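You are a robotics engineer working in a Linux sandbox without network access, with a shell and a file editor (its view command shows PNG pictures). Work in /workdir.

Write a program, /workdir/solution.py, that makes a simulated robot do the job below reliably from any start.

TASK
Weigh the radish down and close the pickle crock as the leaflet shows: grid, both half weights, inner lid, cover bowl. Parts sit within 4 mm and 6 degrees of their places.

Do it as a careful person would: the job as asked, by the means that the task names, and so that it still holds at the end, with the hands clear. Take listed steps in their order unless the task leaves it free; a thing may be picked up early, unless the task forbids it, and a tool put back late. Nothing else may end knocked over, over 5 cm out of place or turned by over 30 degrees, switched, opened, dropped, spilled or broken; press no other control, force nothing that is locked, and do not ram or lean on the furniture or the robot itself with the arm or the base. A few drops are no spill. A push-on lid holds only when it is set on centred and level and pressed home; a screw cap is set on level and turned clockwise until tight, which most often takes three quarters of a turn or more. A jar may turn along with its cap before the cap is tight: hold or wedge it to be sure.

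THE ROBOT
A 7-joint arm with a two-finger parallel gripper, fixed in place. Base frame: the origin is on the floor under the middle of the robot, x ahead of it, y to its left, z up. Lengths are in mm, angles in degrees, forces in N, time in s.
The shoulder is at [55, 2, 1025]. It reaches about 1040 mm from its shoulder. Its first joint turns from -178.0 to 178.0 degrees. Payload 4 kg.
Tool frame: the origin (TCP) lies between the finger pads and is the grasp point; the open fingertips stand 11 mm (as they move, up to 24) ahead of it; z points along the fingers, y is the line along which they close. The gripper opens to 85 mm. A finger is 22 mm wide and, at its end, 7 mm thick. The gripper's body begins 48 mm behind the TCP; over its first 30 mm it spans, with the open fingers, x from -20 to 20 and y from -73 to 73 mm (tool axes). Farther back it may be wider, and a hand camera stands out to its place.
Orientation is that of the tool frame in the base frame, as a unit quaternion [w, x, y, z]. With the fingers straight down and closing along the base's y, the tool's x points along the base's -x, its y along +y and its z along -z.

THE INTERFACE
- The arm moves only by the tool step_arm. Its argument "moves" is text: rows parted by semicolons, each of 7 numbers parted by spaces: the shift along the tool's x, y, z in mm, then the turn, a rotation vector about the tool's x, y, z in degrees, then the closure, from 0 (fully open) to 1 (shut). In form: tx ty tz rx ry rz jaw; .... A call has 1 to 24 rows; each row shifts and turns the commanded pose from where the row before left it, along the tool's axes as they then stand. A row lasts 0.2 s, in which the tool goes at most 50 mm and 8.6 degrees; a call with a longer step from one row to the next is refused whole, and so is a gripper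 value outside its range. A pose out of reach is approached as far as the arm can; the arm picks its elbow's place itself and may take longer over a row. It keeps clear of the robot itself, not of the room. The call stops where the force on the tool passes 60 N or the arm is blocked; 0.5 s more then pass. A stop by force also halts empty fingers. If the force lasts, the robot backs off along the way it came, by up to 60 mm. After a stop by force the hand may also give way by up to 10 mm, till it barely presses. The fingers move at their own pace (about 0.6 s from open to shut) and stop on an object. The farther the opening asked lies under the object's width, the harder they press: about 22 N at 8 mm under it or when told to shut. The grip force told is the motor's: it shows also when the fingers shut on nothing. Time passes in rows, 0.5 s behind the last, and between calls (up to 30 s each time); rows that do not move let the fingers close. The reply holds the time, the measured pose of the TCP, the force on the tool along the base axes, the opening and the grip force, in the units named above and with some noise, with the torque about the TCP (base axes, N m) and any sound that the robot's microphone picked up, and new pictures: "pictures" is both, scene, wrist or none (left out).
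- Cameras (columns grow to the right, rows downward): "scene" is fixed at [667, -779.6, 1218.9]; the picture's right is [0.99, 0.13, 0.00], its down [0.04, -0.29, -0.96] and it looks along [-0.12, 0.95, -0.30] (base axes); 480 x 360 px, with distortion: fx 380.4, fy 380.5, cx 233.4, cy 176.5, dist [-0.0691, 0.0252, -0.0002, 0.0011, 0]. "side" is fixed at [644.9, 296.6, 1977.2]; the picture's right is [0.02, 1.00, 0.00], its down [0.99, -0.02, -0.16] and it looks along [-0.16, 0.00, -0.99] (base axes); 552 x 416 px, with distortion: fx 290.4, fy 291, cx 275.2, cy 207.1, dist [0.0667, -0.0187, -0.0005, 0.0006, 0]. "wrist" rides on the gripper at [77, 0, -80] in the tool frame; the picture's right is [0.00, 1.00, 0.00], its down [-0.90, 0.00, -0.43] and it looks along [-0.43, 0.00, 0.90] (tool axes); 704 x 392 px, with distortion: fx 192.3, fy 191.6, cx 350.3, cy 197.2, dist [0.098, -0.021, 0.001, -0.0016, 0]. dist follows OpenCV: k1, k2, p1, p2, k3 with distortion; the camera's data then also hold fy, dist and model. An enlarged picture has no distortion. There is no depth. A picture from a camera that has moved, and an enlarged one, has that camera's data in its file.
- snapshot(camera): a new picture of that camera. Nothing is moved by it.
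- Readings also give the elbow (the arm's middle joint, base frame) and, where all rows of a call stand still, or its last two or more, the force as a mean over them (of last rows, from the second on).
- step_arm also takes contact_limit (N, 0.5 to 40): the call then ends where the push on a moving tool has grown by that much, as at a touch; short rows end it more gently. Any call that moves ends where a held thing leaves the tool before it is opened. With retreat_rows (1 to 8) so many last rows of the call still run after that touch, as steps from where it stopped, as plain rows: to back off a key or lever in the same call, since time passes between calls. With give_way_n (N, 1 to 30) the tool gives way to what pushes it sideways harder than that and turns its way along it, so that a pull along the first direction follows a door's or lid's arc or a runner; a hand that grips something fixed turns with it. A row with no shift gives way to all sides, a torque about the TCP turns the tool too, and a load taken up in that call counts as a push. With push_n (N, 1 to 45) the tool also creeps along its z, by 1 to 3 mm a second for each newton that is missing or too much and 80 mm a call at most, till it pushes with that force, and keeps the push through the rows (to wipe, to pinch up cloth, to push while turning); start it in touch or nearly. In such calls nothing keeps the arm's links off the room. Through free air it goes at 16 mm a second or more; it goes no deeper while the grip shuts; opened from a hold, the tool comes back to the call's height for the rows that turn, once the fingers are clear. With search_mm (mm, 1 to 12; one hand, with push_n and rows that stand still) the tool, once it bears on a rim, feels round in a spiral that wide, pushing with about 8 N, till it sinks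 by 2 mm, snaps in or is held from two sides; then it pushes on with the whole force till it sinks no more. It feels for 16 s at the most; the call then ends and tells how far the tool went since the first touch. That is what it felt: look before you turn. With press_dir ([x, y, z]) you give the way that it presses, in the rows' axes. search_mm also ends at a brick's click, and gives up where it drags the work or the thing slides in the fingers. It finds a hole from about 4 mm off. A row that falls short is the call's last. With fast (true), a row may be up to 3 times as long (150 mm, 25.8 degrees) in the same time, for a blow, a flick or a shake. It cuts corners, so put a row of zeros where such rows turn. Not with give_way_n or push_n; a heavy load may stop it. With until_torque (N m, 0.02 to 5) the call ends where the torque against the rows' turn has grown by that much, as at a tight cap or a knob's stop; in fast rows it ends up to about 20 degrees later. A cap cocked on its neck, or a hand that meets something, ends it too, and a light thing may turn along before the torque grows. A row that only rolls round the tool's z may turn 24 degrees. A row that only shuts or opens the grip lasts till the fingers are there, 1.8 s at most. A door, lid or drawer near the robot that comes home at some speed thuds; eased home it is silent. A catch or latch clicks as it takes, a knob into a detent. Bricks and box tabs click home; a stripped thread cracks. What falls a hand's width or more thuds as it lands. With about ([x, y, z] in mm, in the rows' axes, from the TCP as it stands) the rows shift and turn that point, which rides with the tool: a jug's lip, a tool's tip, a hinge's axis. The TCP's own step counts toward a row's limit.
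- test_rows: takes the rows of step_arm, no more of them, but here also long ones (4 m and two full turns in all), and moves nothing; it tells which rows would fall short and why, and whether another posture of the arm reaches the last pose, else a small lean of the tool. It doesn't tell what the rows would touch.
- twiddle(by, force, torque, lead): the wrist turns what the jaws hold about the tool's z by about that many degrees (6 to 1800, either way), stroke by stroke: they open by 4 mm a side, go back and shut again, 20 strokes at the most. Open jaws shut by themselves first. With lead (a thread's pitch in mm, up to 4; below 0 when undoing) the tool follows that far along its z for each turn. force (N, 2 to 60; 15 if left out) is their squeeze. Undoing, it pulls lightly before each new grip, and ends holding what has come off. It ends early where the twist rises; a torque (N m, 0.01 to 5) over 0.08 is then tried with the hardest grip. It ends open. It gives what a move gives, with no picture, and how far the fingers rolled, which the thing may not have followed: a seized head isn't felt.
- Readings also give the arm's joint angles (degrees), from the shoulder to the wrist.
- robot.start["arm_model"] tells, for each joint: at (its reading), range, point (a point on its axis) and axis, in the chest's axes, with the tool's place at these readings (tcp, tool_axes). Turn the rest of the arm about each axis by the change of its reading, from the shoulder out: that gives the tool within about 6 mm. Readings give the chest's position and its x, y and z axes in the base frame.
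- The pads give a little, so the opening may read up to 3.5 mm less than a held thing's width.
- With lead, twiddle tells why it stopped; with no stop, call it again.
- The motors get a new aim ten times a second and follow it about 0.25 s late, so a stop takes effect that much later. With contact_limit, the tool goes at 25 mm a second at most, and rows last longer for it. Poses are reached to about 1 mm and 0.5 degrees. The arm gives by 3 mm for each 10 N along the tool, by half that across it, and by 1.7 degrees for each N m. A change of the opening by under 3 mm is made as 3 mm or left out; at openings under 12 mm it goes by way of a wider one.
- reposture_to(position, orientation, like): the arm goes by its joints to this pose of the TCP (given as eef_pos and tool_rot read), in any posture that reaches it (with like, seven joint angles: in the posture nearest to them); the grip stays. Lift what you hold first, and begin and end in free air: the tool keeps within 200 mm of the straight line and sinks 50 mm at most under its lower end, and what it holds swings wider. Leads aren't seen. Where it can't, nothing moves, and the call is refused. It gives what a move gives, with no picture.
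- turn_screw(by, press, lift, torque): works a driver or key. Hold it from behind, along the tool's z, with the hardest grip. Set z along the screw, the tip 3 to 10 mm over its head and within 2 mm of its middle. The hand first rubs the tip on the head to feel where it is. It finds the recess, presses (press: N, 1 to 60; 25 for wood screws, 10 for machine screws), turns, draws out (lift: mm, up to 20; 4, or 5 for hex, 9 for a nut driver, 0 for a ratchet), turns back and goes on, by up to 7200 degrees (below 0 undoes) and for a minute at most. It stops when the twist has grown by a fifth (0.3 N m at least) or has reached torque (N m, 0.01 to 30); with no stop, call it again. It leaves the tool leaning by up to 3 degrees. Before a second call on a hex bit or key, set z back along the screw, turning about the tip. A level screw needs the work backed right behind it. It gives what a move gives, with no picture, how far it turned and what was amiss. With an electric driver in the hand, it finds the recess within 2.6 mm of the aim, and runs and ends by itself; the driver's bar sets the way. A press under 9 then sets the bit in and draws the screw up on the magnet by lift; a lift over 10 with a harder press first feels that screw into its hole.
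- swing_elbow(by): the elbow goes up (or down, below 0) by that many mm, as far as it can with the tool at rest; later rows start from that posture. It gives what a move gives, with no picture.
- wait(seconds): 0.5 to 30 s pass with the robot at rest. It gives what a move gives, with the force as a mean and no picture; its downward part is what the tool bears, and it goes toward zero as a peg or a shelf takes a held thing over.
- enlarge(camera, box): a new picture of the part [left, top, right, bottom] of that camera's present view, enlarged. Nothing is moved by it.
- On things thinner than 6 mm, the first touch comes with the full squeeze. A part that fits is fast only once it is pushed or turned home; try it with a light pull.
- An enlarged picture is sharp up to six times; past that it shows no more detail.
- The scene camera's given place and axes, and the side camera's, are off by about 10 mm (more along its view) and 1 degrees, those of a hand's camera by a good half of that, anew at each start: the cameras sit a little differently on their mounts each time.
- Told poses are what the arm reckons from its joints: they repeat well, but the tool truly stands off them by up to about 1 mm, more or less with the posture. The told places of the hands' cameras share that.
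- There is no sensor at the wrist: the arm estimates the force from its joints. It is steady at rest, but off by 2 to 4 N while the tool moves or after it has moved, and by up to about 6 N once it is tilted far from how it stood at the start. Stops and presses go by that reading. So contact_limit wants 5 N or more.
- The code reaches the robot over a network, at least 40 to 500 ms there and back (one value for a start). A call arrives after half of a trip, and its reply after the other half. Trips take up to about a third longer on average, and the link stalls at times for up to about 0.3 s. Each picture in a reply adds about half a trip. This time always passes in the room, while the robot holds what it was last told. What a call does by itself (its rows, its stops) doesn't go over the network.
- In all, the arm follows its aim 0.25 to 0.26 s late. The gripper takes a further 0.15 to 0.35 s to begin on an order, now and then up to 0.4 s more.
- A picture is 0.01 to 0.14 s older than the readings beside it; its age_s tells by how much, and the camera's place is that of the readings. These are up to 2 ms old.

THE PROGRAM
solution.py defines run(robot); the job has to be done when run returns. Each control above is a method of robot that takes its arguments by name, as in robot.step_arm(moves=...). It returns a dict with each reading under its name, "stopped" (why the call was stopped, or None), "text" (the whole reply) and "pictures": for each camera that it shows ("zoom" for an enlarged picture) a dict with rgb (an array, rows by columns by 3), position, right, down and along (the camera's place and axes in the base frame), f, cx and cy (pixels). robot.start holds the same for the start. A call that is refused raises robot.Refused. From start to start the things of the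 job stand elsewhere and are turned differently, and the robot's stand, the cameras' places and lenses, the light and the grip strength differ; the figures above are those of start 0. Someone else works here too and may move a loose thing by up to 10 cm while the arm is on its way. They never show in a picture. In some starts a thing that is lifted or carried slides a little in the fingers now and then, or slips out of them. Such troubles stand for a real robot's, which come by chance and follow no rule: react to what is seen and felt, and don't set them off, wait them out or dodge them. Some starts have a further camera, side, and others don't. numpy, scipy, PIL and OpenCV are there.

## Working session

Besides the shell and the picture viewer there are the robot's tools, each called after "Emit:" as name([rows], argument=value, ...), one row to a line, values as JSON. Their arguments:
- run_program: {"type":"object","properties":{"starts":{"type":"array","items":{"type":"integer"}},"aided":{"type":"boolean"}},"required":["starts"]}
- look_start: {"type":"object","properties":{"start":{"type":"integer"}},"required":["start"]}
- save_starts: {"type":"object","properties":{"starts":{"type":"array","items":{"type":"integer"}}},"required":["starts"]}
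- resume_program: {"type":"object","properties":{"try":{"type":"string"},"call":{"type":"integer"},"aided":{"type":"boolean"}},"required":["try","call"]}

Start 0 reads:
t: 0.0
eef_pos: [375.9, -16.8, 1126.9]
tool_rot: [0.001, -0.001, 1.0, 0.0]
ft_force: [0.0, 0.0, 0.0]
ft_torque: [0.0, 0.0, 0.0]
grip_width: 85.1
grip_force: 0.0
joint angles: [-117.4, -30.3, -69.9, 90.0, -28.8, 99.9, -135.1]
elbow: [152.2, 197.9, 1385.3]
chest position: [-0.1, 0.0, 1024.8]
chest axes: [[1.0, 0.0004, 0.0], [-0.0004, 1.0, 0.0], [0.0, 0.0, 1.0]]
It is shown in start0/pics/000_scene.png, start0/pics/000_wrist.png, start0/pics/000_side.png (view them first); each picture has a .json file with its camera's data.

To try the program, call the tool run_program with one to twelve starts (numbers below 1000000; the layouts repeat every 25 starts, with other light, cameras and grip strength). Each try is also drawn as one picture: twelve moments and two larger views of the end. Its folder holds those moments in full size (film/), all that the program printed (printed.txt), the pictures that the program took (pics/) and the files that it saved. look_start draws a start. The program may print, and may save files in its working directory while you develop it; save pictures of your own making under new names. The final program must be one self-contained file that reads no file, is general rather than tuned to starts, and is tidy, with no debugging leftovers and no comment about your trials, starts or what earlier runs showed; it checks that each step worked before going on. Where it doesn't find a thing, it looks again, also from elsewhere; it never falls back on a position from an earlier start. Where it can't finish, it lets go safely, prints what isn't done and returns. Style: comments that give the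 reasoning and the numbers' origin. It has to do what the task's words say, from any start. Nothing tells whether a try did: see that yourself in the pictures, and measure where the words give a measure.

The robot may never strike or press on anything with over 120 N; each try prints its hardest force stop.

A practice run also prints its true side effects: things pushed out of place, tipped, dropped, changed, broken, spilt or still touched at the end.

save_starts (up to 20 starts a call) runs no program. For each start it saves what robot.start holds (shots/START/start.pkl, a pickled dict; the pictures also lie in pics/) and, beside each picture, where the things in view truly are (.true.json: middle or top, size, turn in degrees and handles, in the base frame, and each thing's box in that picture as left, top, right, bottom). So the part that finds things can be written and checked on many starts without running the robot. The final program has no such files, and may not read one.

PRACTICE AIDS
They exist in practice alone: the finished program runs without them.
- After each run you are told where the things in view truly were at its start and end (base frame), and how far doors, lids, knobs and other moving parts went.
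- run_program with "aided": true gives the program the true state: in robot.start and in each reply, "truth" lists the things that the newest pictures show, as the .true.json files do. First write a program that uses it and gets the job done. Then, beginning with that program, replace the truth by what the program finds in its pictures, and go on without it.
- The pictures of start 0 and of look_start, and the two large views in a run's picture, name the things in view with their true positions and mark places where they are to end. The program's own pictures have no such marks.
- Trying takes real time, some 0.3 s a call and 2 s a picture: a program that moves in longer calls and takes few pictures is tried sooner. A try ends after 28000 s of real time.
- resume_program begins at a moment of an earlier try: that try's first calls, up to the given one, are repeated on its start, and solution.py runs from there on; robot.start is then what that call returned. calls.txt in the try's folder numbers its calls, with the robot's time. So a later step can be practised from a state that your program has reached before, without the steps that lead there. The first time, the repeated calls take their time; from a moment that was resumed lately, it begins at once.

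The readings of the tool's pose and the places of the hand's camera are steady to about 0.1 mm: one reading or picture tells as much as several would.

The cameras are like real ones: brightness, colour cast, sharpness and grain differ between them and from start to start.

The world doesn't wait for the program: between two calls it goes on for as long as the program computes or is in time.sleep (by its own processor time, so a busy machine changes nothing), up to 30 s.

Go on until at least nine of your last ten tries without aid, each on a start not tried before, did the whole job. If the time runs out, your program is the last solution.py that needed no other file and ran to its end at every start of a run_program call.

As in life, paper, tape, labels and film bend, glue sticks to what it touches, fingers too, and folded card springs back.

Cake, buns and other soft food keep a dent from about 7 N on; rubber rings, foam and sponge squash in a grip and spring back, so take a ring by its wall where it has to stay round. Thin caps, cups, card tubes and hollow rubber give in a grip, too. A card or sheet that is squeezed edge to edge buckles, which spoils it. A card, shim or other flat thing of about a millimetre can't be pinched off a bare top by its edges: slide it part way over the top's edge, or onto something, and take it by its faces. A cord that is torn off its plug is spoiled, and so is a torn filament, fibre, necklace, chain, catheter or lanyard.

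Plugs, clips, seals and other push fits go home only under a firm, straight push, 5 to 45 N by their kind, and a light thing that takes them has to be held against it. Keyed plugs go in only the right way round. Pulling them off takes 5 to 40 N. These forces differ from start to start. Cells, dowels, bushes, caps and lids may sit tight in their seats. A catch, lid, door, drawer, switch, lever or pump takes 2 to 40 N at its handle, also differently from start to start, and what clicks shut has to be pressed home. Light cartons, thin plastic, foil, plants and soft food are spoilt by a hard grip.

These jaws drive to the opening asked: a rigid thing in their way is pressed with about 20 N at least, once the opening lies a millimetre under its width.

```bash
cd /workdir; ls -laR . | head -50; cat start0/pics/*.json; nproc; free -g; python3 --version; python3 -c "import cv2, scipy, numpy; print(cv2.__version__, scipy.__version__, numpy.__version__)"
```

```text
.:
total 16
drwxr-xr-x  4 agent agent 4096 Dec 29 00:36 .
drwxr-xr-x 22 root  root  4096 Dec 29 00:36 ..
drwxr-xr-x  2 agent agent 4096 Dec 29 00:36 pics
drwxr-xr-x  3 agent agent 4096 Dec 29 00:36 start0

./pics:
total 8
drwxr-xr-x 2 agent agent 4096 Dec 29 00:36 .
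drwxr-xr-x 4 agent agent 4096 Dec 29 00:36 ..

./start0:
total 12
drwxr-xr-x 3 agent agent 4096 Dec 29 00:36 .
drwxr-xr-x 4 agent agent 4096 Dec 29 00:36 ..
drwxr-xr-x 2 agent agent 4096 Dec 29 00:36 pics

./start0/pics:
total 952
drwxr-xr-x 2 agent agent   4096 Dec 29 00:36 .
drwxr-xr-x 3 agent agent   4096 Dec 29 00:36 ..
-rw-r--r-- 1 agent agent    273 Jan  1  1970 000_scene.json
-rw-r--r-- 1 agent agent 229572 Jan  1  1970 000_scene.png
-rw-r--r-- 1 agent agent    274 Jan  1  1970 000_side.json
-rw-r--r-- 1 agent agent 302827 Jan  1  1970 000_side.png
-rw-r--r-- 1 agent agent    271 Jan  1  1970 000_wrist.json
-rw-r--r-- 1 agent agent 417460 Jan  1  1970 000_wrist.png
{"position": [667.0, -779.6, 1218.9], "right": [0.9918, 0.1277, 0.0], "down": [0.0377, -0.293, -0.9554], "along": [-0.122, 0.9476, -0.2954], "f": 380.4, "cx": 233.4, "cy": 176.5, "fy": 380.5, "dist": [-0.0691, 0.0252, -0.0002, 0.0011, 0], "model": "radial", "age_s": 0.058}{"position": [644.9, 296.6, 1977.2], "right": [0.0167, 0.9999, 0.0], "down": [0.9876, -0.0165, -0.1559], "along": [-0.1559, 0.0026, -0.9878], "f": 290.4, "cx": 275.2, "cy": 207.1, "fy": 291.0, "dist": [0.0667, -0.0187, -0.0005, 0.0006, 0], "model": "radial", "age_s": 0.105}{"position": [298.3, -16.9, 1206.5], "right": [-0.0009, 1.0, -0.0013], "down": [0.9023, 0.0014, 0.4311], "along": [0.4311, -0.0007, -0.9023], "f": 192.3, "cx": 350.3, "cy": 197.2, "fy": 191.6, "dist": [0.098, -0.021, 0.001, -0.0016, 0], "model": "radial", "age_s": 0.041}2
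               total        used        free      shared  buff/cache   available
Mem:               3           0           3           0           0           3
Swap:              0           0           0
Python 3.13.15
4.12.0 1.16.1 2.3.5
```

View /workdir/start0/pics/000_scene.png

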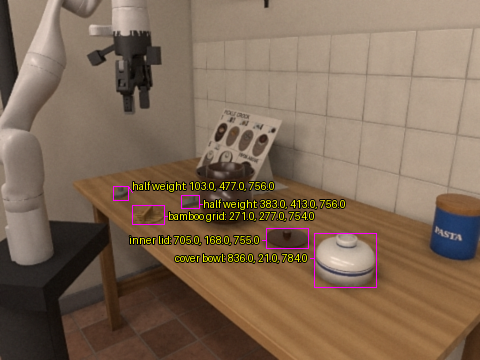

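View /workdir/start0/pics/000_wrist.png

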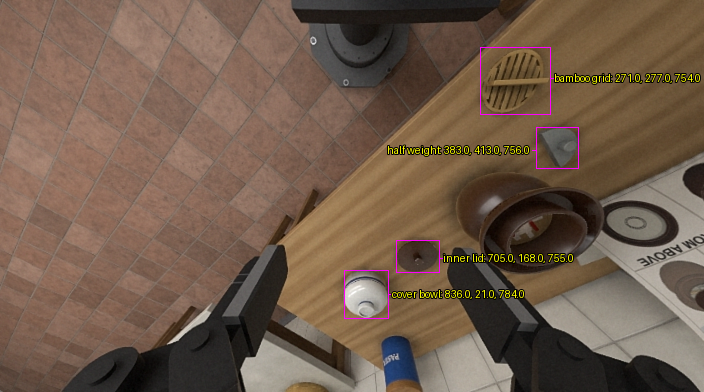

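View /workdir/start0/pics/000_side.png

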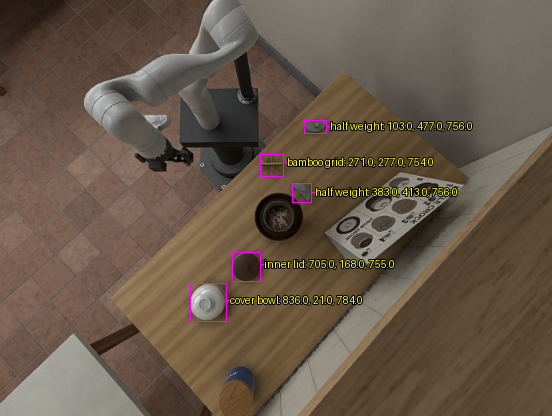

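Emit:
save_starts(starts=[0,1,2,3,4,5,6,7,8,9,10,11,12])

```text
shots/0: start.pkl, pics/000_scene.true.json, pics/000_wrist.true.json, pics/000_side.true.json
shots/1: start.pkl, pics/000_scene.true.json, pics/000_wrist.true.json, pics/000_side.true.json
shots/2: start.pkl, pics/000_scene.true.json, pics/000_wrist.true.json, pics/000_side.true.json
shots/3: start.pkl, pics/000_scene.true.json, pics/000_wrist.true.json, pics/000_side.true.json
shots/4: start.pkl, pics/000_scene.true.json, pics/000_wrist.true.json, pics/000_side.true.json
shots/5: start.pkl, pics/000_scene.true.json, pics/000_wrist.true.json, pics/000_side.true.json
shots/6: start.pkl, pics/000_scene.true.json, pics/000_wrist.true.json, pics/000_side.true.json
shots/7: start.pkl, pics/000_scene.true.json, pics/000_wrist.true.json, pics/000_side.true.json
shots/8: start.pkl, pics/000_scene.true.json, pics/000_wrist.true.json, pics/000_side.true.json
shots/9: start.pkl, pics/000_scene.true.json, pics/000_wrist.true.json, pics/000_side.true.json
shots/10: start.pkl, pics/000_scene.true.json, pics/000_wrist.true.json, pics/000_side.true.json
shots/11: start.pkl, pics/000_scene.true.json, pics/000_wrist.true.json, pics/000_side.true.json
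shots/12: start.pkl, pics/000_scene.true.json, pics/000_wrist.true.json, pics/000_side.true.json
```

Emit:
look_start(start=1)

```text
t: 0.0
eef_pos: [361.7, 280.8, 1066.5]
tool_rot: [0.001, 0.0, 1.0, 0.001]
ft_force: [0.0, 0.0, 0.0]
ft_torque: [0.0, 0.0, 0.0]
grip_width: 85.2
grip_force: 0.1
joint angles: [36.8, 14.4, -7.9, 86.1, 2.0, 79.5, 135.2]
elbow: [146.1, 58.1, 1433.0]
chest position: [0.1, -0.2, 1024.8]
chest axes: [[1.0, 0.0, 0.0], [0.0, 1.0, 0.0], [0.0, 0.0, 1.0]]
pictures: runs/002_start1/pics/000_scene.png, runs/002_start1/pics/000_wrist.png, runs/002_start1/pics/000_side.png
```

```bash
cd /workdir; cat shots/0/pics/000_side.true.json; echo; cat shots/0/pics/000_scene.true.json; echo; ls -R shots/0 runs; python3 -c "
import pickle
d=pickle.load(open('shots/0/start.pkl','rb'))
for k,v in d.items():
    if k=='pictures':
        for c,p in v.items(): print(c,{a:(b.shape if a=='rgb' else b) for a,b in p.items()})
    else: print(k,repr(v))
"
```

```text
{"time_s": 0.0, "things": [{"name": "bamboo grid", "centre": [271.0, 277.0, 754.0], "size": [101.0, 101.0, 28.0], "yaw": 91.0, "tilt": 0, "foot_top_z": [740.0, 768.0], "box": [260, 154, 283, 176]}, {"name": "half weight", "centre": [383.0, 413.0, 756.0], "size": [100.0, 45.0, 32.0], "yaw": 43.0, "tilt": 0, "foot_top_z": [740.0, 772.0], "box": [292, 183, 311, 202]}, {"name": "half weight", "centre": [103.0, 477.0, 756.0], "size": [100.0, 45.0, 32.0], "yaw": -79.0, "tilt": 0, "foot_top_z": [740.0, 772.0], "box": [304, 120, 326, 133]}, {"name": "inner lid", "centre": [705.0, 168.0, 755.0], "size": [116.0, 116.0, 30.0], "yaw": -124.0, "tilt": 0, "foot_top_z": [740.0, 770.0], "box": [232, 252, 260, 281]}, {"name": "cover bowl", "centre": [836.0, 21.0, 784.0], "size": [134.0, 134.0, 88.0], "yaw": 167.0, "tilt":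 0, "foot_top_z": [740.0, 828.0], "box": [190, 283, 226, 321]}]}
{"time_s": 0.0, "things": [{"name": "bamboo grid", "centre": [271.0, 277.0, 754.0], "size": [101.0, 101.0, 28.0], "yaw": 91.0, "tilt": 0, "foot_top_z": [740.0, 768.0], "box": [132, 205, 164, 224]}, {"name": "half weight", "centre": [383.0, 413.0, 756.0], "size": [100.0, 45.0, 32.0], "yaw": 43.0, "tilt": 0, "foot_top_z": [740.0, 772.0], "box": [181, 195, 199, 208]}, {"name": "half weight", "centre": [103.0, 477.0, 756.0], "size": [100.0, 45.0, 32.0], "yaw": -79.0, "tilt": 0, "foot_top_z": [740.0, 772.0], "box": [113, 186, 128, 200]}, {"name": "inner lid", "centre": [705.0, 168.0, 755.0], "size": [116.0, 116.0, 30.0], "yaw": -124.0, "tilt": 0, "foot_top_z": [740.0, 770.0], "box": [266, 228, 308, 248]}, {"name": "cover bowl", "centre": [836.0, 21.0, 784.0], "size": [134.0, 134.0, 88.0], "yaw": 167.0, "tilt": 0, "foot_top_z": [740.0, 828.0], "box": [314, 233, 376, 287]}]}
runs:
002_start1

runs/002_start1:
pics

runs/002_start1/pics:
000_scene.json
000_scene.png
000_side.json
000_side.png
000_wrist.json
000_wrist.png

shots/0:
pics
start.pkl

shots/0/pics:
000_scene.json
000_scene.png
000_scene.true.json
000_side.json
000_side.png
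000_side.true.json
000_wrist.json
000_wrist.png
000_wrist.true.json
stopped None
text 't: 0.0\neef_pos: [375.9, -16.8, 1126.9]\ntool_rot: [0.001, -0.001, 1.0, 0.0]\nft_force: [0.0, 0.0, 0.0]\nft_torque: [0.0, 0.0, 0.0]\ngrip_width: 85.1\ngrip_force: 0.0\njoint angles: [-117.4, -30.3, -69.9, 90.0, -28.8, 99.9, -135.1]\nelbow: [152.2, 197.9, 1385.3]\nchest position: [-0.1, 0.0, 1024.8]\nchest axes: [[1.0, 0.0004, 0.0], [-0.0004, 1.0, 0.0], [0.0, 0.0, 1.0]]'
t 0.0
eef_pos [375.9, -16.8, 1126.9]
tool_rot [0.001, -0.001, 1.0, 0.0]
ft_force [0.0, 0.0, 0.0]
ft_torque [0.0, 0.0, 0.0]
grip_width 85.1
grip_force 0.0
joint angles [-117.4, -30.3, -69.9, 90.0, -28.8, 99.9, -135.1]
elbow [152.2, 197.9, 1385.3]
chest position [-0.1, 0.0, 1024.8]
chest axes [[1.0, 0.0004, 0.0], [-0.0004, 1.0, 0.0], [0.0, 0.0, 1.0]]
scene {'position': array([ 667. , -779.6, 1218.9]), 'right': array([0.9918, 0.1277, 0.    ]), 'down': array([ 0.0377, -0.293 , -0.9554]), 'along': array([-0.122 ,  0.9476, -0.2954]), 'f': 380.4, 'cx': 233.4, 'cy': 176.5, 'fy': 380.5, 'dist': array([-0.0691,  0.0252, -0.0002,  0.0011,  0.    ]), 'model': 'radial', 'age_s': 0.058, 'rgb': (360, 480, 3)}
wrist {'position': array([ 298.3,  -16.9, 1206.5]), 'right': array([-9.0e-04,  1.0e+00, -1.3e-03]), 'down': array([0.9023, 0.0014, 0.4311]), 'along': array([ 4.311e-01, -7.000e-04, -9.023e-01]), 'f': 192.3, 'cx': 350.3, 'cy': 197.2, 'fy': 191.6, 'dist': array([ 0.098 , -0.021 ,  0.001 , -0.0016,  0.    ]), 'model': 'radial', 'age_s': 0.041, 'rgb': (392, 704, 3)}
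side {'position': array([ 644.9,  296.6, 1977.2]), 'right': array([0.0167, 0.9999, 0.    ]), 'down': array([ 0.9876, -0.0165, -0.1559]), 'along': array([-0.1559,  0.0026, -0.9878]), 'f': 290.4, 'cx': 275.2, 'cy': 207.1, 'fy': 291.0, 'dist': array([ 0.0667, -0.0187, -0.0005,  0.0006,  0.    ]), 'model': 'radial', 'age_s': 0.105, 'rgb': (416, 552, 3)}
arm_model {'at': [-117.38, -30.33, -69.94, 89.98, -28.84, 99.94, -135.11], 'range': [[-175.0, 175.0], [-126.0, 126.0], [-175.0, 175.0], [2.0, 145.0], [-175.0, 175.0], [-117.0, 117.0], [-175.0, 175.0]], 'point': [[60.0, 0.0, -128.4], [55.2, 2.5, 0.0], [98.4, 99.8, 181.6], [151.6, 197.7, 360.1], [301.4, 56.5, 393.3], [375.5, -17.0, 411.6], [375.8, -16.9, 244.2]], 'axis': [[0.0, 0.0, 1.0], [0.888, -0.4599, 0.0], [-0.2322, -0.4485, -0.8631], [0.6774, 0.5622, -0.4744], [-0.698, 0.6947, -0.1735], [0.7053, 0.7089, 0.0008], [-0.0012, 0.0001, 1.0]], 'slides': [False, False, False, False, False, False, False], 'tcp': [376.0, -16.9, 102.1], 'tool_axes': [[-1.0, -0.0005, -0.0012], [-0.0005, 1.0, -0.0001], [0.0012, -0.0001, -1.0]]}
```

Emit:
save_starts(starts=[13,14,15,16,17,18,19,20,21,22,23,24])

```text
shots/13: start.pkl, pics/000_scene.true.json, pics/000_wrist.true.json, pics/000_side.true.json
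shots/14: start.pkl, pics/000_scene.true.json, pics/000_wrist.true.json, pics/000_side.true.json
shots/15: start.pkl, pics/000_scene.true.json, pics/000_wrist.true.json, pics/000_side.true.json
shots/16: start.pkl, pics/000_scene.true.json, pics/000_wrist.true.json, pics/000_side.true.json
shots/17: start.pkl, pics/000_scene.true.json, pics/000_wrist.true.json, pics/000_side.true.json
shots/18: start.pkl, pics/000_scene.true.json, pics/000_wrist.true.json, pics/000_side.true.json
shots/19: start.pkl, pics/000_scene.true.json, pics/000_wrist.true.json, pics/000_side.true.json
shots/20: start.pkl, pics/000_scene.true.json, pics/000_wrist.true.json, pics/000_side.true.json
shots/21: start.pkl, pics/000_scene.true.json, pics/000_wrist.true.json, pics/000_side.true.json
shots/22: start.pkl, pics/000_scene.true.json, pics/000_wrist.true.json, pics/000_side.true.json
shots/23: start.pkl, pics/000_scene.true.json, pics/000_wrist.true.json, pics/000_side.true.json
shots/24: start.pkl, pics/000_scene.true.json, pics/000_wrist.true.json, pics/000_side.true.json
```

View /workdir/runs/002_start1/pics/000_scene.png

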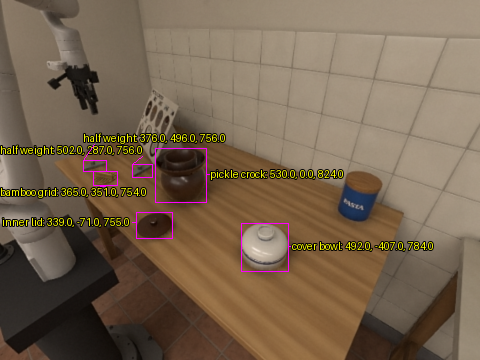

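View /workdir/runs/002_start1/pics/000_wrist.png

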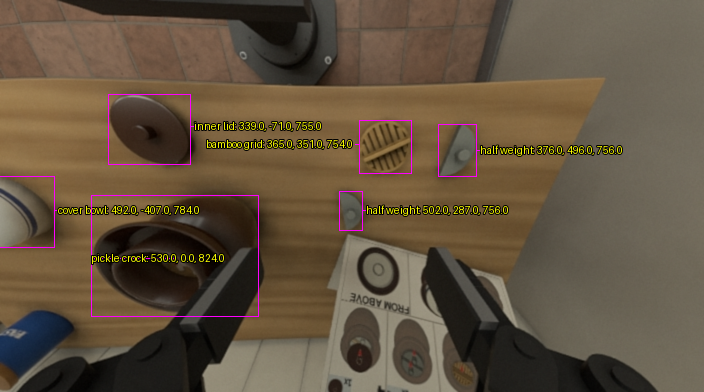

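```bash
cd /workdir; mkdir -p tmp; cat > ov.py <<'E'
import pickle, json, glob, numpy as np, cv2
for s in range(25):
    d=pickle.load(open(f'shots/{s}/start.pkl','rb'))
    th={}
    for f in glob.glob(f'shots/{s}/pics/*.true.json'):
        for t in json.load(open(f))['things']:
            th[(t['name'],tuple(t['centre']))]=t
    print(s,list(d['pictures']),d['eef_pos'],d['tool_rot'],d['joint angles'], 'chest',d['chest position'])
    p=d['pictures']['wrist']; print('   wrist',p['rgb'].shape,p['f'],p['position'],p['along'], ' scene',d['pictures']['scene']['rgb'].shape,d['pictures']['scene']['f'],d['pictures']['scene']['position'])
    for k,t in sorted(th.items()): print('     ',t['name'],t['centre'],t['size'],t['yaw'],t['foot_top_z'],{a:b for a,b in t.items() if a not in('name','centre','size','yaw','foot_top_z','box','tilt')})
for cam in ['scene','wrist']:
  for part in range(3):
    ims=[]
    for s in range(part*9,min(25,part*9+9)):
        d=pickle.load(open(f'shots/{s}/start.pkl','rb'))
        im=d['pictures'][cam]['rgb'][:,:,::-1].copy()
        im=cv2.resize(im,(640,480) if cam=='scene' else (660,370))
        cv2.putText(im,str(s),(5,25),0,1,(0,255,255),2); ims.append(im)
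    while len(ims)<9: ims.append(ims[0]*0)
    cv2.imwrite(f'tmp/ov_{cam}{part}.jpg',np.vstack([np.hstack(ims[i*3:i*3+3]) for i in range(3)]))
E
python3 ov.py
```

```text
0 ['scene', 'wrist', 'side'] [375.9, -16.8, 1126.9] [0.001, -0.001, 1.0, 0.0] [-117.4, -30.3, -69.9, 90.0, -28.8, 99.9, -135.1] chest [-0.1, 0.0, 1024.8]
   wrist (392, 704, 3) 192.3 [ 298.3  -16.9 1206.5] [ 4.311e-01 -7.000e-04 -9.023e-01]  scene (360, 480, 3) 380.4 [ 667.  -779.6 1218.9]
      bamboo grid [271.0, 277.0, 754.0] [101.0, 101.0, 28.0] 91.0 [740.0, 768.0] {}
      cover bowl [836.0, 21.0, 784.0] [134.0, 134.0, 88.0] 167.0 [740.0, 828.0] {}
      half weight [103.0, 477.0, 756.0] [100.0, 45.0, 32.0] -79.0 [740.0, 772.0] {}
      half weight [383.0, 413.0, 756.0] [100.0, 45.0, 32.0] 43.0 [740.0, 772.0] {}
      inner lid [705.0, 168.0, 755.0] [116.0, 116.0, 30.0] -124.0 [740.0, 770.0] {}
1 ['scene', 'wrist', 'side'] [361.7, 280.8, 1066.5] [0.001, 0.0, 1.0, 0.001] [36.8, 14.4, -7.9, 86.1, 2.0, 79.5, 135.2] chest [0.1, -0.2, 1024.8]
   wrist (392, 704, 3) 192.3 [ 284.4  281.3 1145.8] [ 0.431   0.0015 -0.9024]  scene (360, 480, 3) 245.8 [  59.6 -641.5 1310. ]
      bamboo grid [365.0, 351.0, 754.0] [101.0, 101.0, 28.0] -65.0 [740.0, 768.0] {}
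      cover bowl [492.0, -407.0, 784.0] [134.0, 134.0, 88.0] -19.0 [740.0, 828.0] {}
      half weight [376.0, 496.0, 756.0] [100.0, 45.0, 32.0] -11.0 [740.0, 772.0] {}
      half weight [502.0, 287.0, 756.0] [100.0, 45.0, 32.0] 9.0 [740.0, 772.0] {}
      inner lid [339.0, -71.0, 755.0] [116.0, 116.0, 30.0] -35.0 [740.0, 770.0] {}
      pickle crock [530.0, 0.0, 824.0] [184.0, 184.0, 168.0] -90.0 [740.0, 908.0] {}
2 ['scene', 'wrist', 'side'] [99.1, 363.2, 1100.6] [0.0, -0.001, 1.0, 0.0] [82.1, 7.2, -1.8, 88.7, 0.2, 84.1, 96.2] chest [-0.1, -0.0, 1024.7]
   wrist (392, 704, 3) 192.3 [  22.5  362.6 1180.1] [ 4.304e-01  1.000e-04 -9.027e-01]  scene (360, 480, 3) 455.2 [ 197.7 -989.1 1364.5]
      bamboo grid [249.0, 444.0, 754.0] [101.0, 101.0, 28.0] -25.0 [740.0, 768.0] {}
      cover bowl [601.0, 76.0, 784.0] [134.0, 134.0, 88.0] 97.0 [740.0, 828.0] {}
      half weight [123.0, 590.0, 756.0] [100.0, 45.0, 32.0] 98.0 [740.0, 772.0] {}
      half weight [250.0, 631.0, 756.0] [100.0, 45.0, 32.0] 24.0 [740.0, 772.0] {}
      inner lid [320.0, 207.0, 755.0] [116.0, 116.0, 30.0] -171.0 [740.0, 770.0] {}
3 ['scene', 'wrist', 'side'] [447.5, 105.4, 1116.4] [0.0, -0.001, 1.0, 0.0] [-28.1, 23.0, -66.3, 78.5, 21.0, 91.7, 144.4] chest [-0.1, 0.0, 1024.7]
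   wrist (392, 704, 3) 192.3 [ 373.   104.7 1190.8] [ 0.4322  0.0013 -0.9018]  scene (360, 480, 3) 422.9 [ 559.9 -442.5 1182.6]
      bamboo grid [161.0, 485.0, 754.0] [101.0, 101.0, 28.0] 114.0 [740.0, 768.0] {}
      cover bowl [547.0, 247.0, 784.0] [134.0, 134.0, 88.0] 103.0 [740.0, 828.0] {}
      half weight [19.0, 611.0, 756.0] [100.0, 45.0, 32.0] 115.0 [740.0, 772.0] {}
      half weight [321.0, 539.0, 756.0] [100.0, 45.0, 32.0] -110.0 [740.0, 772.0] {}
      inner lid [323.0, 305.0, 755.0] [116.0, 116.0, 30.0] 163.0 [740.0, 770.0] {}
4 ['scene', 'wrist', 'side'] [410.5, -207.0, 1081.8] [0.0, 0.0, 1.0, 0.0] [-4.1, 14.1, 35.0, 85.7, -8.1, 82.8, -140.6] chest [0.1, -0.1, 1024.8]
   wrist (392, 704, 3) 192.3 [ 333.5 -206.1 1161.4] [ 4.296e-01 -1.000e-04 -9.030e-01]  scene (360, 480, 3) 361.3 [-117.  -717.5 1190.5]
      bamboo grid [505.0, 185.0, 754.0] [101.0, 101.0, 28.0] -77.0 [740.0, 768.0] {}
      cover bowl [576.0, -326.0, 784.0] [134.0, 134.0, 88.0] 93.0 [740.0, 828.0] {}
      half weight [381.0, 481.0, 756.0] [100.0, 45.0, 32.0] 49.0 [740.0, 772.0] {}
      half weight [498.0, 335.0, 756.0] [100.0, 45.0, 32.0] 62.0 [740.0, 772.0] {}
      inner lid [410.0, -280.0, 755.0] [116.0, 116.0, 30.0] 60.0 [740.0, 770.0] {}
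      pickle crock [580.0, 0.0, 824.0] [184.0, 184.0, 168.0] -90.0 [740.0, 908.0] {}
5 ['scene', 'wrist', 'side'] [446.9, -109.2, 1039.0] [0.0, 0.0, 1.0, 0.0] [15.5, 15.4, 41.1, 93.2, -10.4, 75.3, -152.7] chest [-0.1, 0.0, 1024.9]
   wrist (392, 704, 3) 192.3 [ 370.4 -108.9 1118. ] [ 4.315e-01 -2.000e-04 -9.021e-01]  scene (360, 480, 3) 455.2 [ -558.8 -1350.8  1336.3]
      bamboo grid [517.0, 216.0, 754.0] [101.0, 101.0, 28.0] -71.0 [740.0, 768.0] {}
      cover bowl [452.0, -319.0, 784.0] [134.0, 134.0, 88.0] -125.0 [740.0, 828.0] {}
      half weight [347.0, 34.0, 756.0] [100.0, 45.0, 32.0] -164.0 [740.0, 772.0] {}
      half weight [413.0, 437.0, 756.0] [100.0, 45.0, 32.0] -148.0 [740.0, 772.0] {}
      inner lid [344.0, -111.0, 755.0] [116.0, 116.0, 30.0] 143.0 [740.0, 770.0] {}
      pickle crock [530.0, 0.0, 824.0] [184.0, 184.0, 168.0] -90.0 [740.0, 908.0] {}
6 ['scene', 'wrist', 'side'] [442.1, -94.1, 1120.8] [0.0, 0.0, 1.0, 0.0] [9.8, 11.3, 30.5, 81.4, -5.7, 88.9, -159.7] chest [0.1, 0.0, 1024.7]
   wrist (392, 704, 3) 192.3 [ 365.8  -94.8 1200.2] [ 0.4309 -0.0016 -0.9024]  scene (360, 480, 3) 417.9 [   70.8 -1030.5  1233.9]
      bamboo grid [446.0, 55.0, 754.0] [101.0, 101.0, 28.0] 96.0 [740.0, 768.0] {}
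      cover bowl [543.0, -583.0, 784.0] [134.0, 134.0, 88.0] 68.0 [740.0, 828.0] {}
      half weight [492.0, 319.0, 756.0] [100.0, 45.0, 32.0] 135.0 [740.0, 772.0] {}
      half weight [544.0, 196.0, 756.0] [100.0, 45.0, 32.0] -78.0 [740.0, 772.0] {}
      inner lid [546.0, -351.0, 755.0] [116.0, 116.0, 30.0] -80.0 [740.0, 770.0] {}
      pickle crock [480.0, -150.0, 824.0] [184.0, 184.0, 168.0] -90.0 [740.0, 908.0] {}
7 ['scene', 'wrist', 'side'] [433.9, -152.6, 1117.0] [-0.001, -0.001, 1.0, -0.001] [0.7, 12.8, 30.3, 80.1, -6.3, 88.7, -150.8] chest [0.0, -0.1, 1024.6]
   wrist (392, 704, 3) 192.3 [ 357.7 -153.1 1196.7] [ 4.301e-01 -9.000e-04 -9.028e-01]  scene (360, 480, 3) 404.8 [-331.7  651.  1242. ]
      bamboo grid [437.0, -25.0, 754.0] [101.0, 101.0, 28.0] -173.0 [740.0, 768.0] {}
      cover bowl [492.0, -427.0, 784.0] [134.0, 134.0, 88.0] 176.0 [740.0, 828.0] {}
      half weight [462.0, 246.0, 756.0] [100.0, 45.0, 32.0] 113.0 [740.0, 772.0] {}
      half weight [661.0, 146.0, 756.0] [100.0, 45.0, 32.0] 171.0 [740.0, 772.0] {}
      inner lid [562.0, -223.0, 755.0] [116.0, 116.0, 30.0] -178.0 [740.0, 770.0] {}
      pickle crock [630.0, 0.0, 824.0] [184.0, 184.0, 168.0] -90.0 [740.0, 908.0] {}
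8 ['scene', 'wrist', 'side'] [268.7, -321.4, 1108.0] [0.0, 0.0, 1.0, 0.0] [-56.2, 9.5, 1.2, 84.5, -0.2, 86.0, -122.6] chest [-0.0, -0.0, 1024.9]
   wrist (392, 704, 3) 192.3 [ 191.9 -322.  1187.7] [ 0.4297 -0.001  -0.903 ]  scene (360, 480, 3) 390.9 [-347.8 -813.  1312.5]
      bamboo grid [293.0, -110.0, 754.0] [101.0, 101.0, 28.0] -102.0 [740.0, 768.0] {}
      cover bowl [444.0, -530.0, 784.0] [134.0, 134.0, 88.0] -97.0 [740.0, 828.0] {}
      half weight [363.0, 278.0, 756.0] [100.0, 45.0, 32.0] 47.0 [740.0, 772.0] {}
      half weight [411.0, 145.0, 756.0] [100.0, 45.0, 32.0] 150.0 [740.0, 772.0] {}
      inner lid [392.0, -355.0, 755.0] [116.0, 116.0, 30.0] 58.0 [740.0, 770.0] {}
      pickle crock [480.0, -150.0, 824.0] [184.0, 184.0, 168.0] -90.0 [740.0, 908.0] {}
9 ['scene', 'wrist', 'side'] [463.8, 282.7, 1066.8] [0.0, 0.0, 1.0, 0.001] [26.4, 26.2, -14.2, 69.6, 6.2, 84.9, 140.2] chest [-0.0, -0.0, 1024.7]
   wrist (392, 704, 3) 192.3 [ 387.   283.5 1146.2] [ 4.309e-01  9.000e-04 -9.024e-01]  scene (360, 480, 3) 401.2 [ 660.6 -626.5 1206.5]
      bamboo grid [247.0, 359.0, 754.0] [101.0, 101.0, 28.0] 79.0 [740.0, 768.0] {}
      cover bowl [693.0, 136.0, 784.0] [134.0, 134.0, 88.0] 66.0 [740.0, 828.0] {}
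      half weight [56.0, 508.0, 756.0] [100.0, 45.0, 32.0] -48.0 [740.0, 772.0] {}
      half weight [327.0, 503.0, 756.0] [100.0, 45.0, 32.0] 128.0 [740.0, 772.0] {}
      inner lid [517.0, 38.0, 755.0] [116.0, 116.0, 30.0] 10.0 [740.0, 770.0] {}
      pickle crock [516.0, 304.0, 824.0] [184.0, 184.0, 168.0] -45.0 [740.0, 908.0] {}
10 ['scene', 'wrist', 'side'] [263.8, 268.3, 1145.9] [0.0, -0.001, 1.0, 0.0] [52.1, 3.1, -0.5, 85.0, 0.0, 91.9, 127.4] chest [0.0, -0.1, 1024.9]
   wrist (392, 704, 3) 192.3 [ 186.4  268.8 1225.2] [ 0.4287  0.002  -0.9034]  scene (360, 480, 3) 450.1 [ 786.8 -579.9 1125.8]
      bamboo grid [271.0, 291.0, 754.0] [101.0, 101.0, 28.0] 83.0 [740.0, 768.0] {}
      cover bowl [602.0, 11.0, 784.0] [134.0, 134.0, 88.0] 122.0 [740.0, 828.0] {}
      half weight [136.0, 722.0, 756.0] [100.0, 45.0, 32.0] 57.0 [740.0, 772.0] {}
      half weight [171.0, 549.0, 756.0] [100.0, 45.0, 32.0] -12.0 [740.0, 772.0] {}
      inner lid [386.0, 111.0, 755.0] [116.0, 116.0, 30.0] -21.0 [740.0, 770.0] {}
      pickle crock [410.0, 410.0, 824.0] [184.0, 184.0, 168.0] -45.0 [740.0, 908.0] {}
11 ['scene', 'wrist', 'side'] [540.7, 162.9, 1068.4] [0.0, -0.001, 1.0, 0.0] [-4.2, 33.5, -44.5, 65.2, 22.8, 89.5, 144.8] chest [-0.1, -0.1, 1024.8]
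   wrist (392, 704, 3) 192.3 [ 463.6  162.4 1148. ] [ 0.4307  0.0012 -0.9025]  scene (360, 480, 3) 455.2 [ 298.8 -774.3 1246.7]
      bamboo grid [217.0, 399.0, 754.0] [101.0, 101.0, 28.0] 73.0 [740.0, 768.0] {}
      cover bowl [721.0, -10.0, 784.0] [134.0, 134.0, 88.0] 132.0 [740.0, 828.0] {}
      half weight [120.0, 492.0, 756.0] [100.0, 45.0, 32.0] 22.0 [740.0, 772.0] {}
      half weight [355.0, 517.0, 756.0] [100.0, 45.0, 32.0] -90.0 [740.0, 772.0] {}
      inner lid [363.0, 135.0, 755.0] [116.0, 116.0, 30.0] -22.0 [740.0, 770.0] {}
      pickle crock [445.0, 375.0, 824.0] [184.0, 184.0, 168.0] -45.0 [740.0, 908.0] {}
12 ['scene', 'wrist', 'side'] [360.5, -285.6, 1097.0] [0.0, 0.001, 1.0, 0.0] [-39.8, 13.8, 5.2, 81.1, -1.2, 85.1, -135.1] chest [0.2, 0.2, 1024.7]
   wrist (392, 704, 3) 192.3 [ 284.1 -285.1 1176.4] [ 4.312e-01  8.000e-04 -9.023e-01]  scene (360, 480, 3) 455.2 [ -376.2 -1026.8  1248.8]
      bamboo grid [308.0, 69.0, 754.0] [101.0, 101.0, 28.0] 96.0 [740.0, 768.0] {}
      cover bowl [552.0, -313.0, 784.0] [134.0, 134.0, 88.0] -73.0 [740.0, 828.0] {}
      half weight [328.0, 379.0, 756.0] [100.0, 45.0, 32.0] -30.0 [740.0, 772.0] {}
      half weight [399.0, 213.0, 756.0] [100.0, 45.0, 32.0] 62.0 [740.0, 772.0] {}
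      inner lid [331.0, -351.0, 755.0] [116.0, 116.0, 30.0] -37.0 [740.0, 770.0] {}
      pickle crock [480.0, -100.0, 824.0] [184.0, 184.0, 168.0] -90.0 [740.0, 908.0] {}
13 ['scene', 'wrist', 'side'] [187.6, 419.4, 1040.7] [0.0, 0.0, 1.0, 0.0] [72.5, 18.4, -0.5, 85.1, 0.2, 76.4, 107.0] chest [0.1, 0.1, 1024.7]
   wrist (392, 704, 3) 192.3 [ 110.7  418.9 1120.1] [ 0.4321  0.001  -0.9018]  scene (360, 480, 3) 455.2 [ 579.3 -577.4 1170.4]
      bamboo grid [280.0, 586.0, 754.0] [101.0, 101.0, 28.0] -59.0 [740.0, 768.0] {}
      cover bowl [561.0, 69.0, 784.0] [134.0, 134.0, 88.0] -50.0 [740.0, 828.0] {}
      half weight [145.0, 429.0, 756.0] [100.0, 45.0, 32.0] 128.0 [740.0, 772.0] {}
      half weight [150.0, 658.0, 756.0] [100.0, 45.0, 32.0] -45.0 [740.0, 772.0] {}
      inner lid [605.0, 326.0, 755.0] [116.0, 116.0, 30.0] 161.0 [740.0, 770.0] {}
      pickle crock [410.0, 410.0, 824.0] [184.0, 184.0, 168.0] -45.0 [740.0, 908.0] {}
14 ['scene', 'wrist', 'side'] [271.1, -260.6, 1136.4] [0.0, 0.0, 1.0, 0.0] [-49.0, 2.8, 2.3, 87.1, -0.1, 90.1, -128.7] chest [0.0, 0.1, 1024.8]
   wrist (392, 704, 3) 192.3 [ 194.6 -260.6 1216. ] [ 4.298e-01  1.000e-04 -9.030e-01]  scene (360, 480, 3) 449.5 [ -73.1 -816.2 1313.1]
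      bamboo grid [366.0, -56.0, 754.0] [101.0, 101.0, 28.0] -6.0 [740.0, 768.0] {}
      cover bowl [464.0, -398.0, 784.0] [134.0, 134.0, 88.0] 19.0 [740.0, 828.0] {}
      half weight [470.0, 306.0, 756.0] [100.0, 45.0, 32.0] -105.0 [740.0, 772.0] {}
      half weight [552.0, 226.0, 756.0] [100.0, 45.0, 32.0] -96.0 [740.0, 772.0] {}
      inner lid [369.0, -214.0, 755.0] [116.0, 116.0, 30.0] -9.0 [740.0, 770.0] {}
15 ['scene', 'wrist', 'side'] [376.6, 15.6, 1136.6] [0.002, 0.001, 1.0, 0.0] [-110.6, -28.3, -71.2, 88.3, -27.2, 100.2, -143.6] chest [-0.0, 0.0, 1024.7]
   wrist (392, 704, 3) 192.3 [ 298.5   15.5 1215.7] [ 4.325e-01 -4.000e-04 -9.016e-01]  scene (360, 480, 3) 455.2 [ 222.9 -730.6 1098.7]
      bamboo grid [338.0, 390.0, 754.0] [101.0, 101.0, 28.0] 81.0 [740.0, 768.0] {}
      cover bowl [611.0, 7.0, 784.0] [134.0, 134.0, 88.0] -114.0 [740.0, 828.0] {}
      half weight [178.0, 597.0, 756.0] [100.0, 45.0, 32.0] 68.0 [740.0, 772.0] {}
      half weight [278.0, 541.0, 756.0] [100.0, 45.0, 32.0] -106.0 [740.0, 772.0] {}
      inner lid [434.0, 110.0, 755.0] [116.0, 116.0, 30.0] 9.0 [740.0, 770.0] {}
16 ['scene', 'wrist', 'side'] [93.0, 364.6, 1135.5] [0.0, -0.001, 1.0, 0.0] [84.4, 7.0, -0.2, 82.5, 0.0, 90.4, 95.4] chest [-0.0, 0.1, 1025.0]
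   wrist (392, 704, 3) 192.3 [  16.4  364.8 1215. ] [ 0.4321  0.0022 -0.9018]  scene (360, 480, 3) 455.2 [ 379.9 -885.  1240.3]
      bamboo grid [331.0, 619.0, 754.0] [101.0, 101.0, 28.0] -134.0 [740.0, 768.0] {}
      cover bowl [682.0, 173.0, 784.0] [134.0, 134.0, 88.0] -139.0 [740.0, 828.0] {}
      half weight [45.0, 738.0, 756.0] [100.0, 45.0, 32.0] 148.0 [740.0, 772.0] {}
      half weight [177.0, 572.0, 756.0] [100.0, 45.0, 32.0] 88.0 [740.0, 772.0] {}
      inner lid [640.0, 372.0, 755.0] [116.0, 116.0, 30.0] 25.0 [740.0, 770.0] {}
17 ['scene', 'wrist', 'side'] [332.6, 317.5, 1075.3] [0.0, 0.0, 1.0, 0.0] [45.1, 15.0, -5.4, 83.6, 1.4, 81.4, 129.4] chest [-0.1, 0.1, 1024.8]
   wrist (392, 704, 3) 192.3 [ 255.9  317.1 1154.9] [ 0.4309  0.0016 -0.9024]  scene (360, 480, 3) 455.2 [ -385.7 -2367.6  2034.1]
      bamboo grid [247.0, 287.0, 754.0] [101.0, 101.0, 28.0] -35.0 [740.0, 768.0] {}
      cover bowl [741.0, -27.0, 784.0] [134.0, 134.0, 88.0] 89.0 [740.0, 828.0] {}
      half weight [97.0, 587.0, 756.0] [100.0, 45.0, 32.0] -133.0 [740.0, 772.0] {}
      half weight [310.0, 478.0, 756.0] [100.0, 45.0, 32.0] 2.0 [740.0, 772.0] {}
      inner lid [654.0, 215.0, 755.0] [116.0, 116.0, 30.0] -47.0 [740.0, 770.0] {}
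      pickle crock [481.0, 340.0, 824.0] [184.0, 184.0, 168.0] -45.0 [740.0, 908.0] {}
18 ['scene', 'wrist', 'side'] [359.6, 287.3, 1078.6] [0.001, 0.0, 1.0, 0.001] [41.6, 14.3, -2.6, 83.9, 0.6, 81.8, 135.8] chest [-0.1, -0.0, 1024.8]
   wrist (392, 704, 3) 192.3 [ 283.1  287.  1158. ] [ 0.4311  0.0016 -0.9023]  scene (360, 480, 3) 455.2 [ 394.  -975.9 1386.9]
      bamboo grid [236.0, 628.0, 754.0] [101.0, 101.0, 28.0] 177.0 [740.0, 768.0] {}
      cover bowl [643.0, 86.0, 784.0] [134.0, 134.0, 88.0] -96.0 [740.0, 828.0] {}
      half weight [45.0, 673.0, 756.0] [100.0, 45.0, 32.0] -74.0 [740.0, 772.0] {}
      half weight [245.0, 384.0, 756.0] [100.0, 45.0, 32.0] -113.0 [740.0, 772.0] {}
      inner lid [573.0, 312.0, 755.0] [116.0, 116.0, 30.0] -8.0 [740.0, 770.0] {}
      pickle crock [410.0, 481.0, 824.0] [184.0, 184.0, 168.0] -45.0 [740.0, 908.0] {}
19 ['scene', 'wrist', 'side'] [63.0, 370.9, 1137.9] [0.0, -0.001, 1.0, 0.001] [88.5, 7.7, -0.9, 81.3, 0.1, 90.9, 90.7] chest [0.0, 0.1, 1024.6]
   wrist (392, 704, 3) 192.3 [ -13.   370.6 1217.4] [ 0.4297  0.0018 -0.9029]  scene (360, 480, 3) 412.2 [ 848.6 -592.1 1103.3]
      bamboo grid [217.0, 340.0, 754.0] [101.0, 101.0, 28.0] -109.0 [740.0, 768.0] {}
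      cover bowl [771.0, 115.0, 784.0] [134.0, 134.0, 88.0] 138.0 [740.0, 828.0] {}
      half weight [152.0, 639.0, 756.0] [100.0, 45.0, 32.0] -40.0 [740.0, 772.0] {}
      half weight [322.0, 428.0, 756.0] [100.0, 45.0, 32.0] 1.0 [740.0, 772.0] {}
      inner lid [563.0, 53.0, 755.0] [116.0, 116.0, 30.0] -162.0 [740.0, 770.0] {}
20 ['scene', 'wrist', 'side'] [288.6, 356.2, 1095.3] [0.0, 0.0, 1.0, 0.001] [58.3, 15.0, 1.7, 79.8, -0.5, 85.2, 123.4] chest [0.0, 0.0, 1024.7]
   wrist (392, 704, 3) 192.3 [ 210.8  356.3 1174.8] [ 4.286e-01 -5.000e-04 -9.035e-01]  scene (360, 480, 3) 410.0 [ 691.1 -755.9 1356.6]
      bamboo grid [334.0, 211.0, 754.0] [101.0, 101.0, 28.0] -161.0 [740.0, 768.0] {}
      cover bowl [797.0, -88.0, 784.0] [134.0, 134.0, 88.0] -113.0 [740.0, 828.0] {}
      half weight [145.0, 441.0, 756.0] [100.0, 45.0, 32.0] 138.0 [740.0, 772.0] {}
      half weight [396.0, 401.0, 756.0] [100.0, 45.0, 32.0] 14.0 [740.0, 772.0] {}
      inner lid [591.0, 94.0, 755.0] [116.0, 116.0, 30.0] -72.0 [740.0, 770.0] {}
      leaflet [414.0, 671.0, 873.0] [420.0, 193.0, 265.0] -36.0 [740.0, 1005.0] {}
      pickle crock [516.0, 304.0, 824.0] [184.0, 184.0, 168.0] -45.0 [740.0, 908.0] {}
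21 ['scene', 'wrist', 'side'] [412.3, -301.0, 1086.2] [-0.001, 0.0, 1.0, -0.001] [-28.7, 21.0, 18.3, 73.7, -6.3, 86.3, -133.8] chest [0.1, -0.1, 1024.9]
   wrist (392, 704, 3) 192.3 [ 336.1 -300.8 1165.8] [ 0.4287 -0.002  -0.9035]  scene (360, 480, 3) 344.6 [-462.5 -592.6 1303.5]
      bamboo grid [356.0, 44.0, 754.0] [101.0, 101.0, 28.0] -36.0 [740.0, 768.0] {}
      cover bowl [434.0, -554.0, 784.0] [134.0, 134.0, 88.0] 32.0 [740.0, 828.0] {}
      half weight [367.0, 224.0, 756.0] [100.0, 45.0, 32.0] -118.0 [740.0, 772.0] {}
      half weight [503.0, 194.0, 756.0] [100.0, 45.0, 32.0] -22.0 [740.0, 772.0] {}
      inner lid [630.0, -327.0, 755.0] [116.0, 116.0, 30.0] 12.0 [740.0, 770.0] {}
      pickle crock [480.0, -150.0, 824.0] [184.0, 184.0, 168.0] -90.0 [740.0, 908.0] {}
22 ['scene', 'wrist', 'side'] [349.3, 139.6, 1131.2] [0.0, 0.0, 1.0, 0.0] [13.1, 1.3, -12.8, 89.6, 0.3, 89.1, 154.2] chest [0.1, -0.1, 1024.8]
   wrist (392, 704, 3) 192.3 [ 271.7  139.6 1210.8] [ 4.302e-01 -2.000e-04 -9.028e-01]  scene (360, 480, 3) 455.2 [  520.6 -1002.7  1211.3]
      bamboo grid [124.0, 439.0, 754.0] [101.0, 101.0, 28.0] -70.0 [740.0, 768.0] {}
      cover bowl [584.0, 28.0, 784.0] [134.0, 134.0, 88.0] 119.0 [740.0, 828.0] {}
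      half weight [23.0, 744.0, 756.0] [100.0, 45.0, 32.0] -146.0 [740.0, 772.0] {}
      half weight [211.0, 548.0, 756.0] [100.0, 45.0, 32.0] -157.0 [740.0, 772.0] {}
      inner lid [456.0, 239.0, 755.0] [116.0, 116.0, 30.0] -43.0 [740.0, 770.0] {}
      pickle crock [375.0, 446.0, 824.0] [184.0, 184.0, 168.0] -45.0 [740.0, 908.0] {}
23 ['scene', 'wrist', 'side'] [425.2, -173.9, 1131.6] [-0.001, 0.0, 1.0, -0.001] [-3.6, 12.8, 29.3, 77.4, -6.1, 91.4, -147.9] chest [0.1, -0.3, 1024.7]
   wrist (392, 704, 3) 192.3 [ 348.5 -173.3 1211.4] [ 0.4302 -0.0017 -0.9028]  scene (360, 480, 3) 432.7 [  10.4 -789.5 1276.1]
      bamboo grid [398.0, 64.0, 754.0] [101.0, 101.0, 28.0] 26.0 [740.0, 768.0] {}
      cover bowl [438.0, -389.0, 784.0] [134.0, 134.0, 88.0] -70.0 [740.0, 828.0] {}
      half weight [416.0, 278.0, 756.0] [100.0, 45.0, 32.0] 150.0 [740.0, 772.0] {}
      half weight [438.0, 490.0, 756.0] [100.0, 45.0, 32.0] 155.0 [740.0, 772.0] {}
      inner lid [400.0, -169.0, 755.0] [116.0, 116.0, 30.0] -79.0 [740.0, 770.0] {}
      pickle crock [580.0, 0.0, 824.0] [184.0, 184.0, 168.0] -90.0 [740.0, 908.0] {}
24 ['scene', 'wrist', 'side'] [140.9, 348.0, 1143.5] [0.0, 0.0, 1.0, 0.0] [76.6, 5.9, 0.0, 82.3, 0.0, 91.8, 103.4] chest [0.0, -0.1, 1024.7]
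   wrist (392, 704, 3) 192.3 [  64.   347.6 1222.9] [ 4.294e-01 -5.000e-04 -9.031e-01]  scene (360, 480, 3) 414.4 [ 736.9 -645.4 1300.5]
      bamboo grid [318.0, 432.0, 754.0] [101.0, 101.0, 28.0] -142.0 [740.0, 768.0] {}
      cover bowl [753.0, 20.0, 784.0] [134.0, 134.0, 88.0] 173.0 [740.0, 828.0] {}
      half weight [129.0, 493.0, 756.0] [100.0, 45.0, 32.0] -30.0 [740.0, 772.0] {}
      half weight [242.0, 628.0, 756.0] [100.0, 45.0, 32.0] 11.0 [740.0, 772.0] {}
      inner lid [695.0, 312.0, 755.0] [116.0, 116.0, 30.0] -40.0 [740.0, 770.0] {}
```

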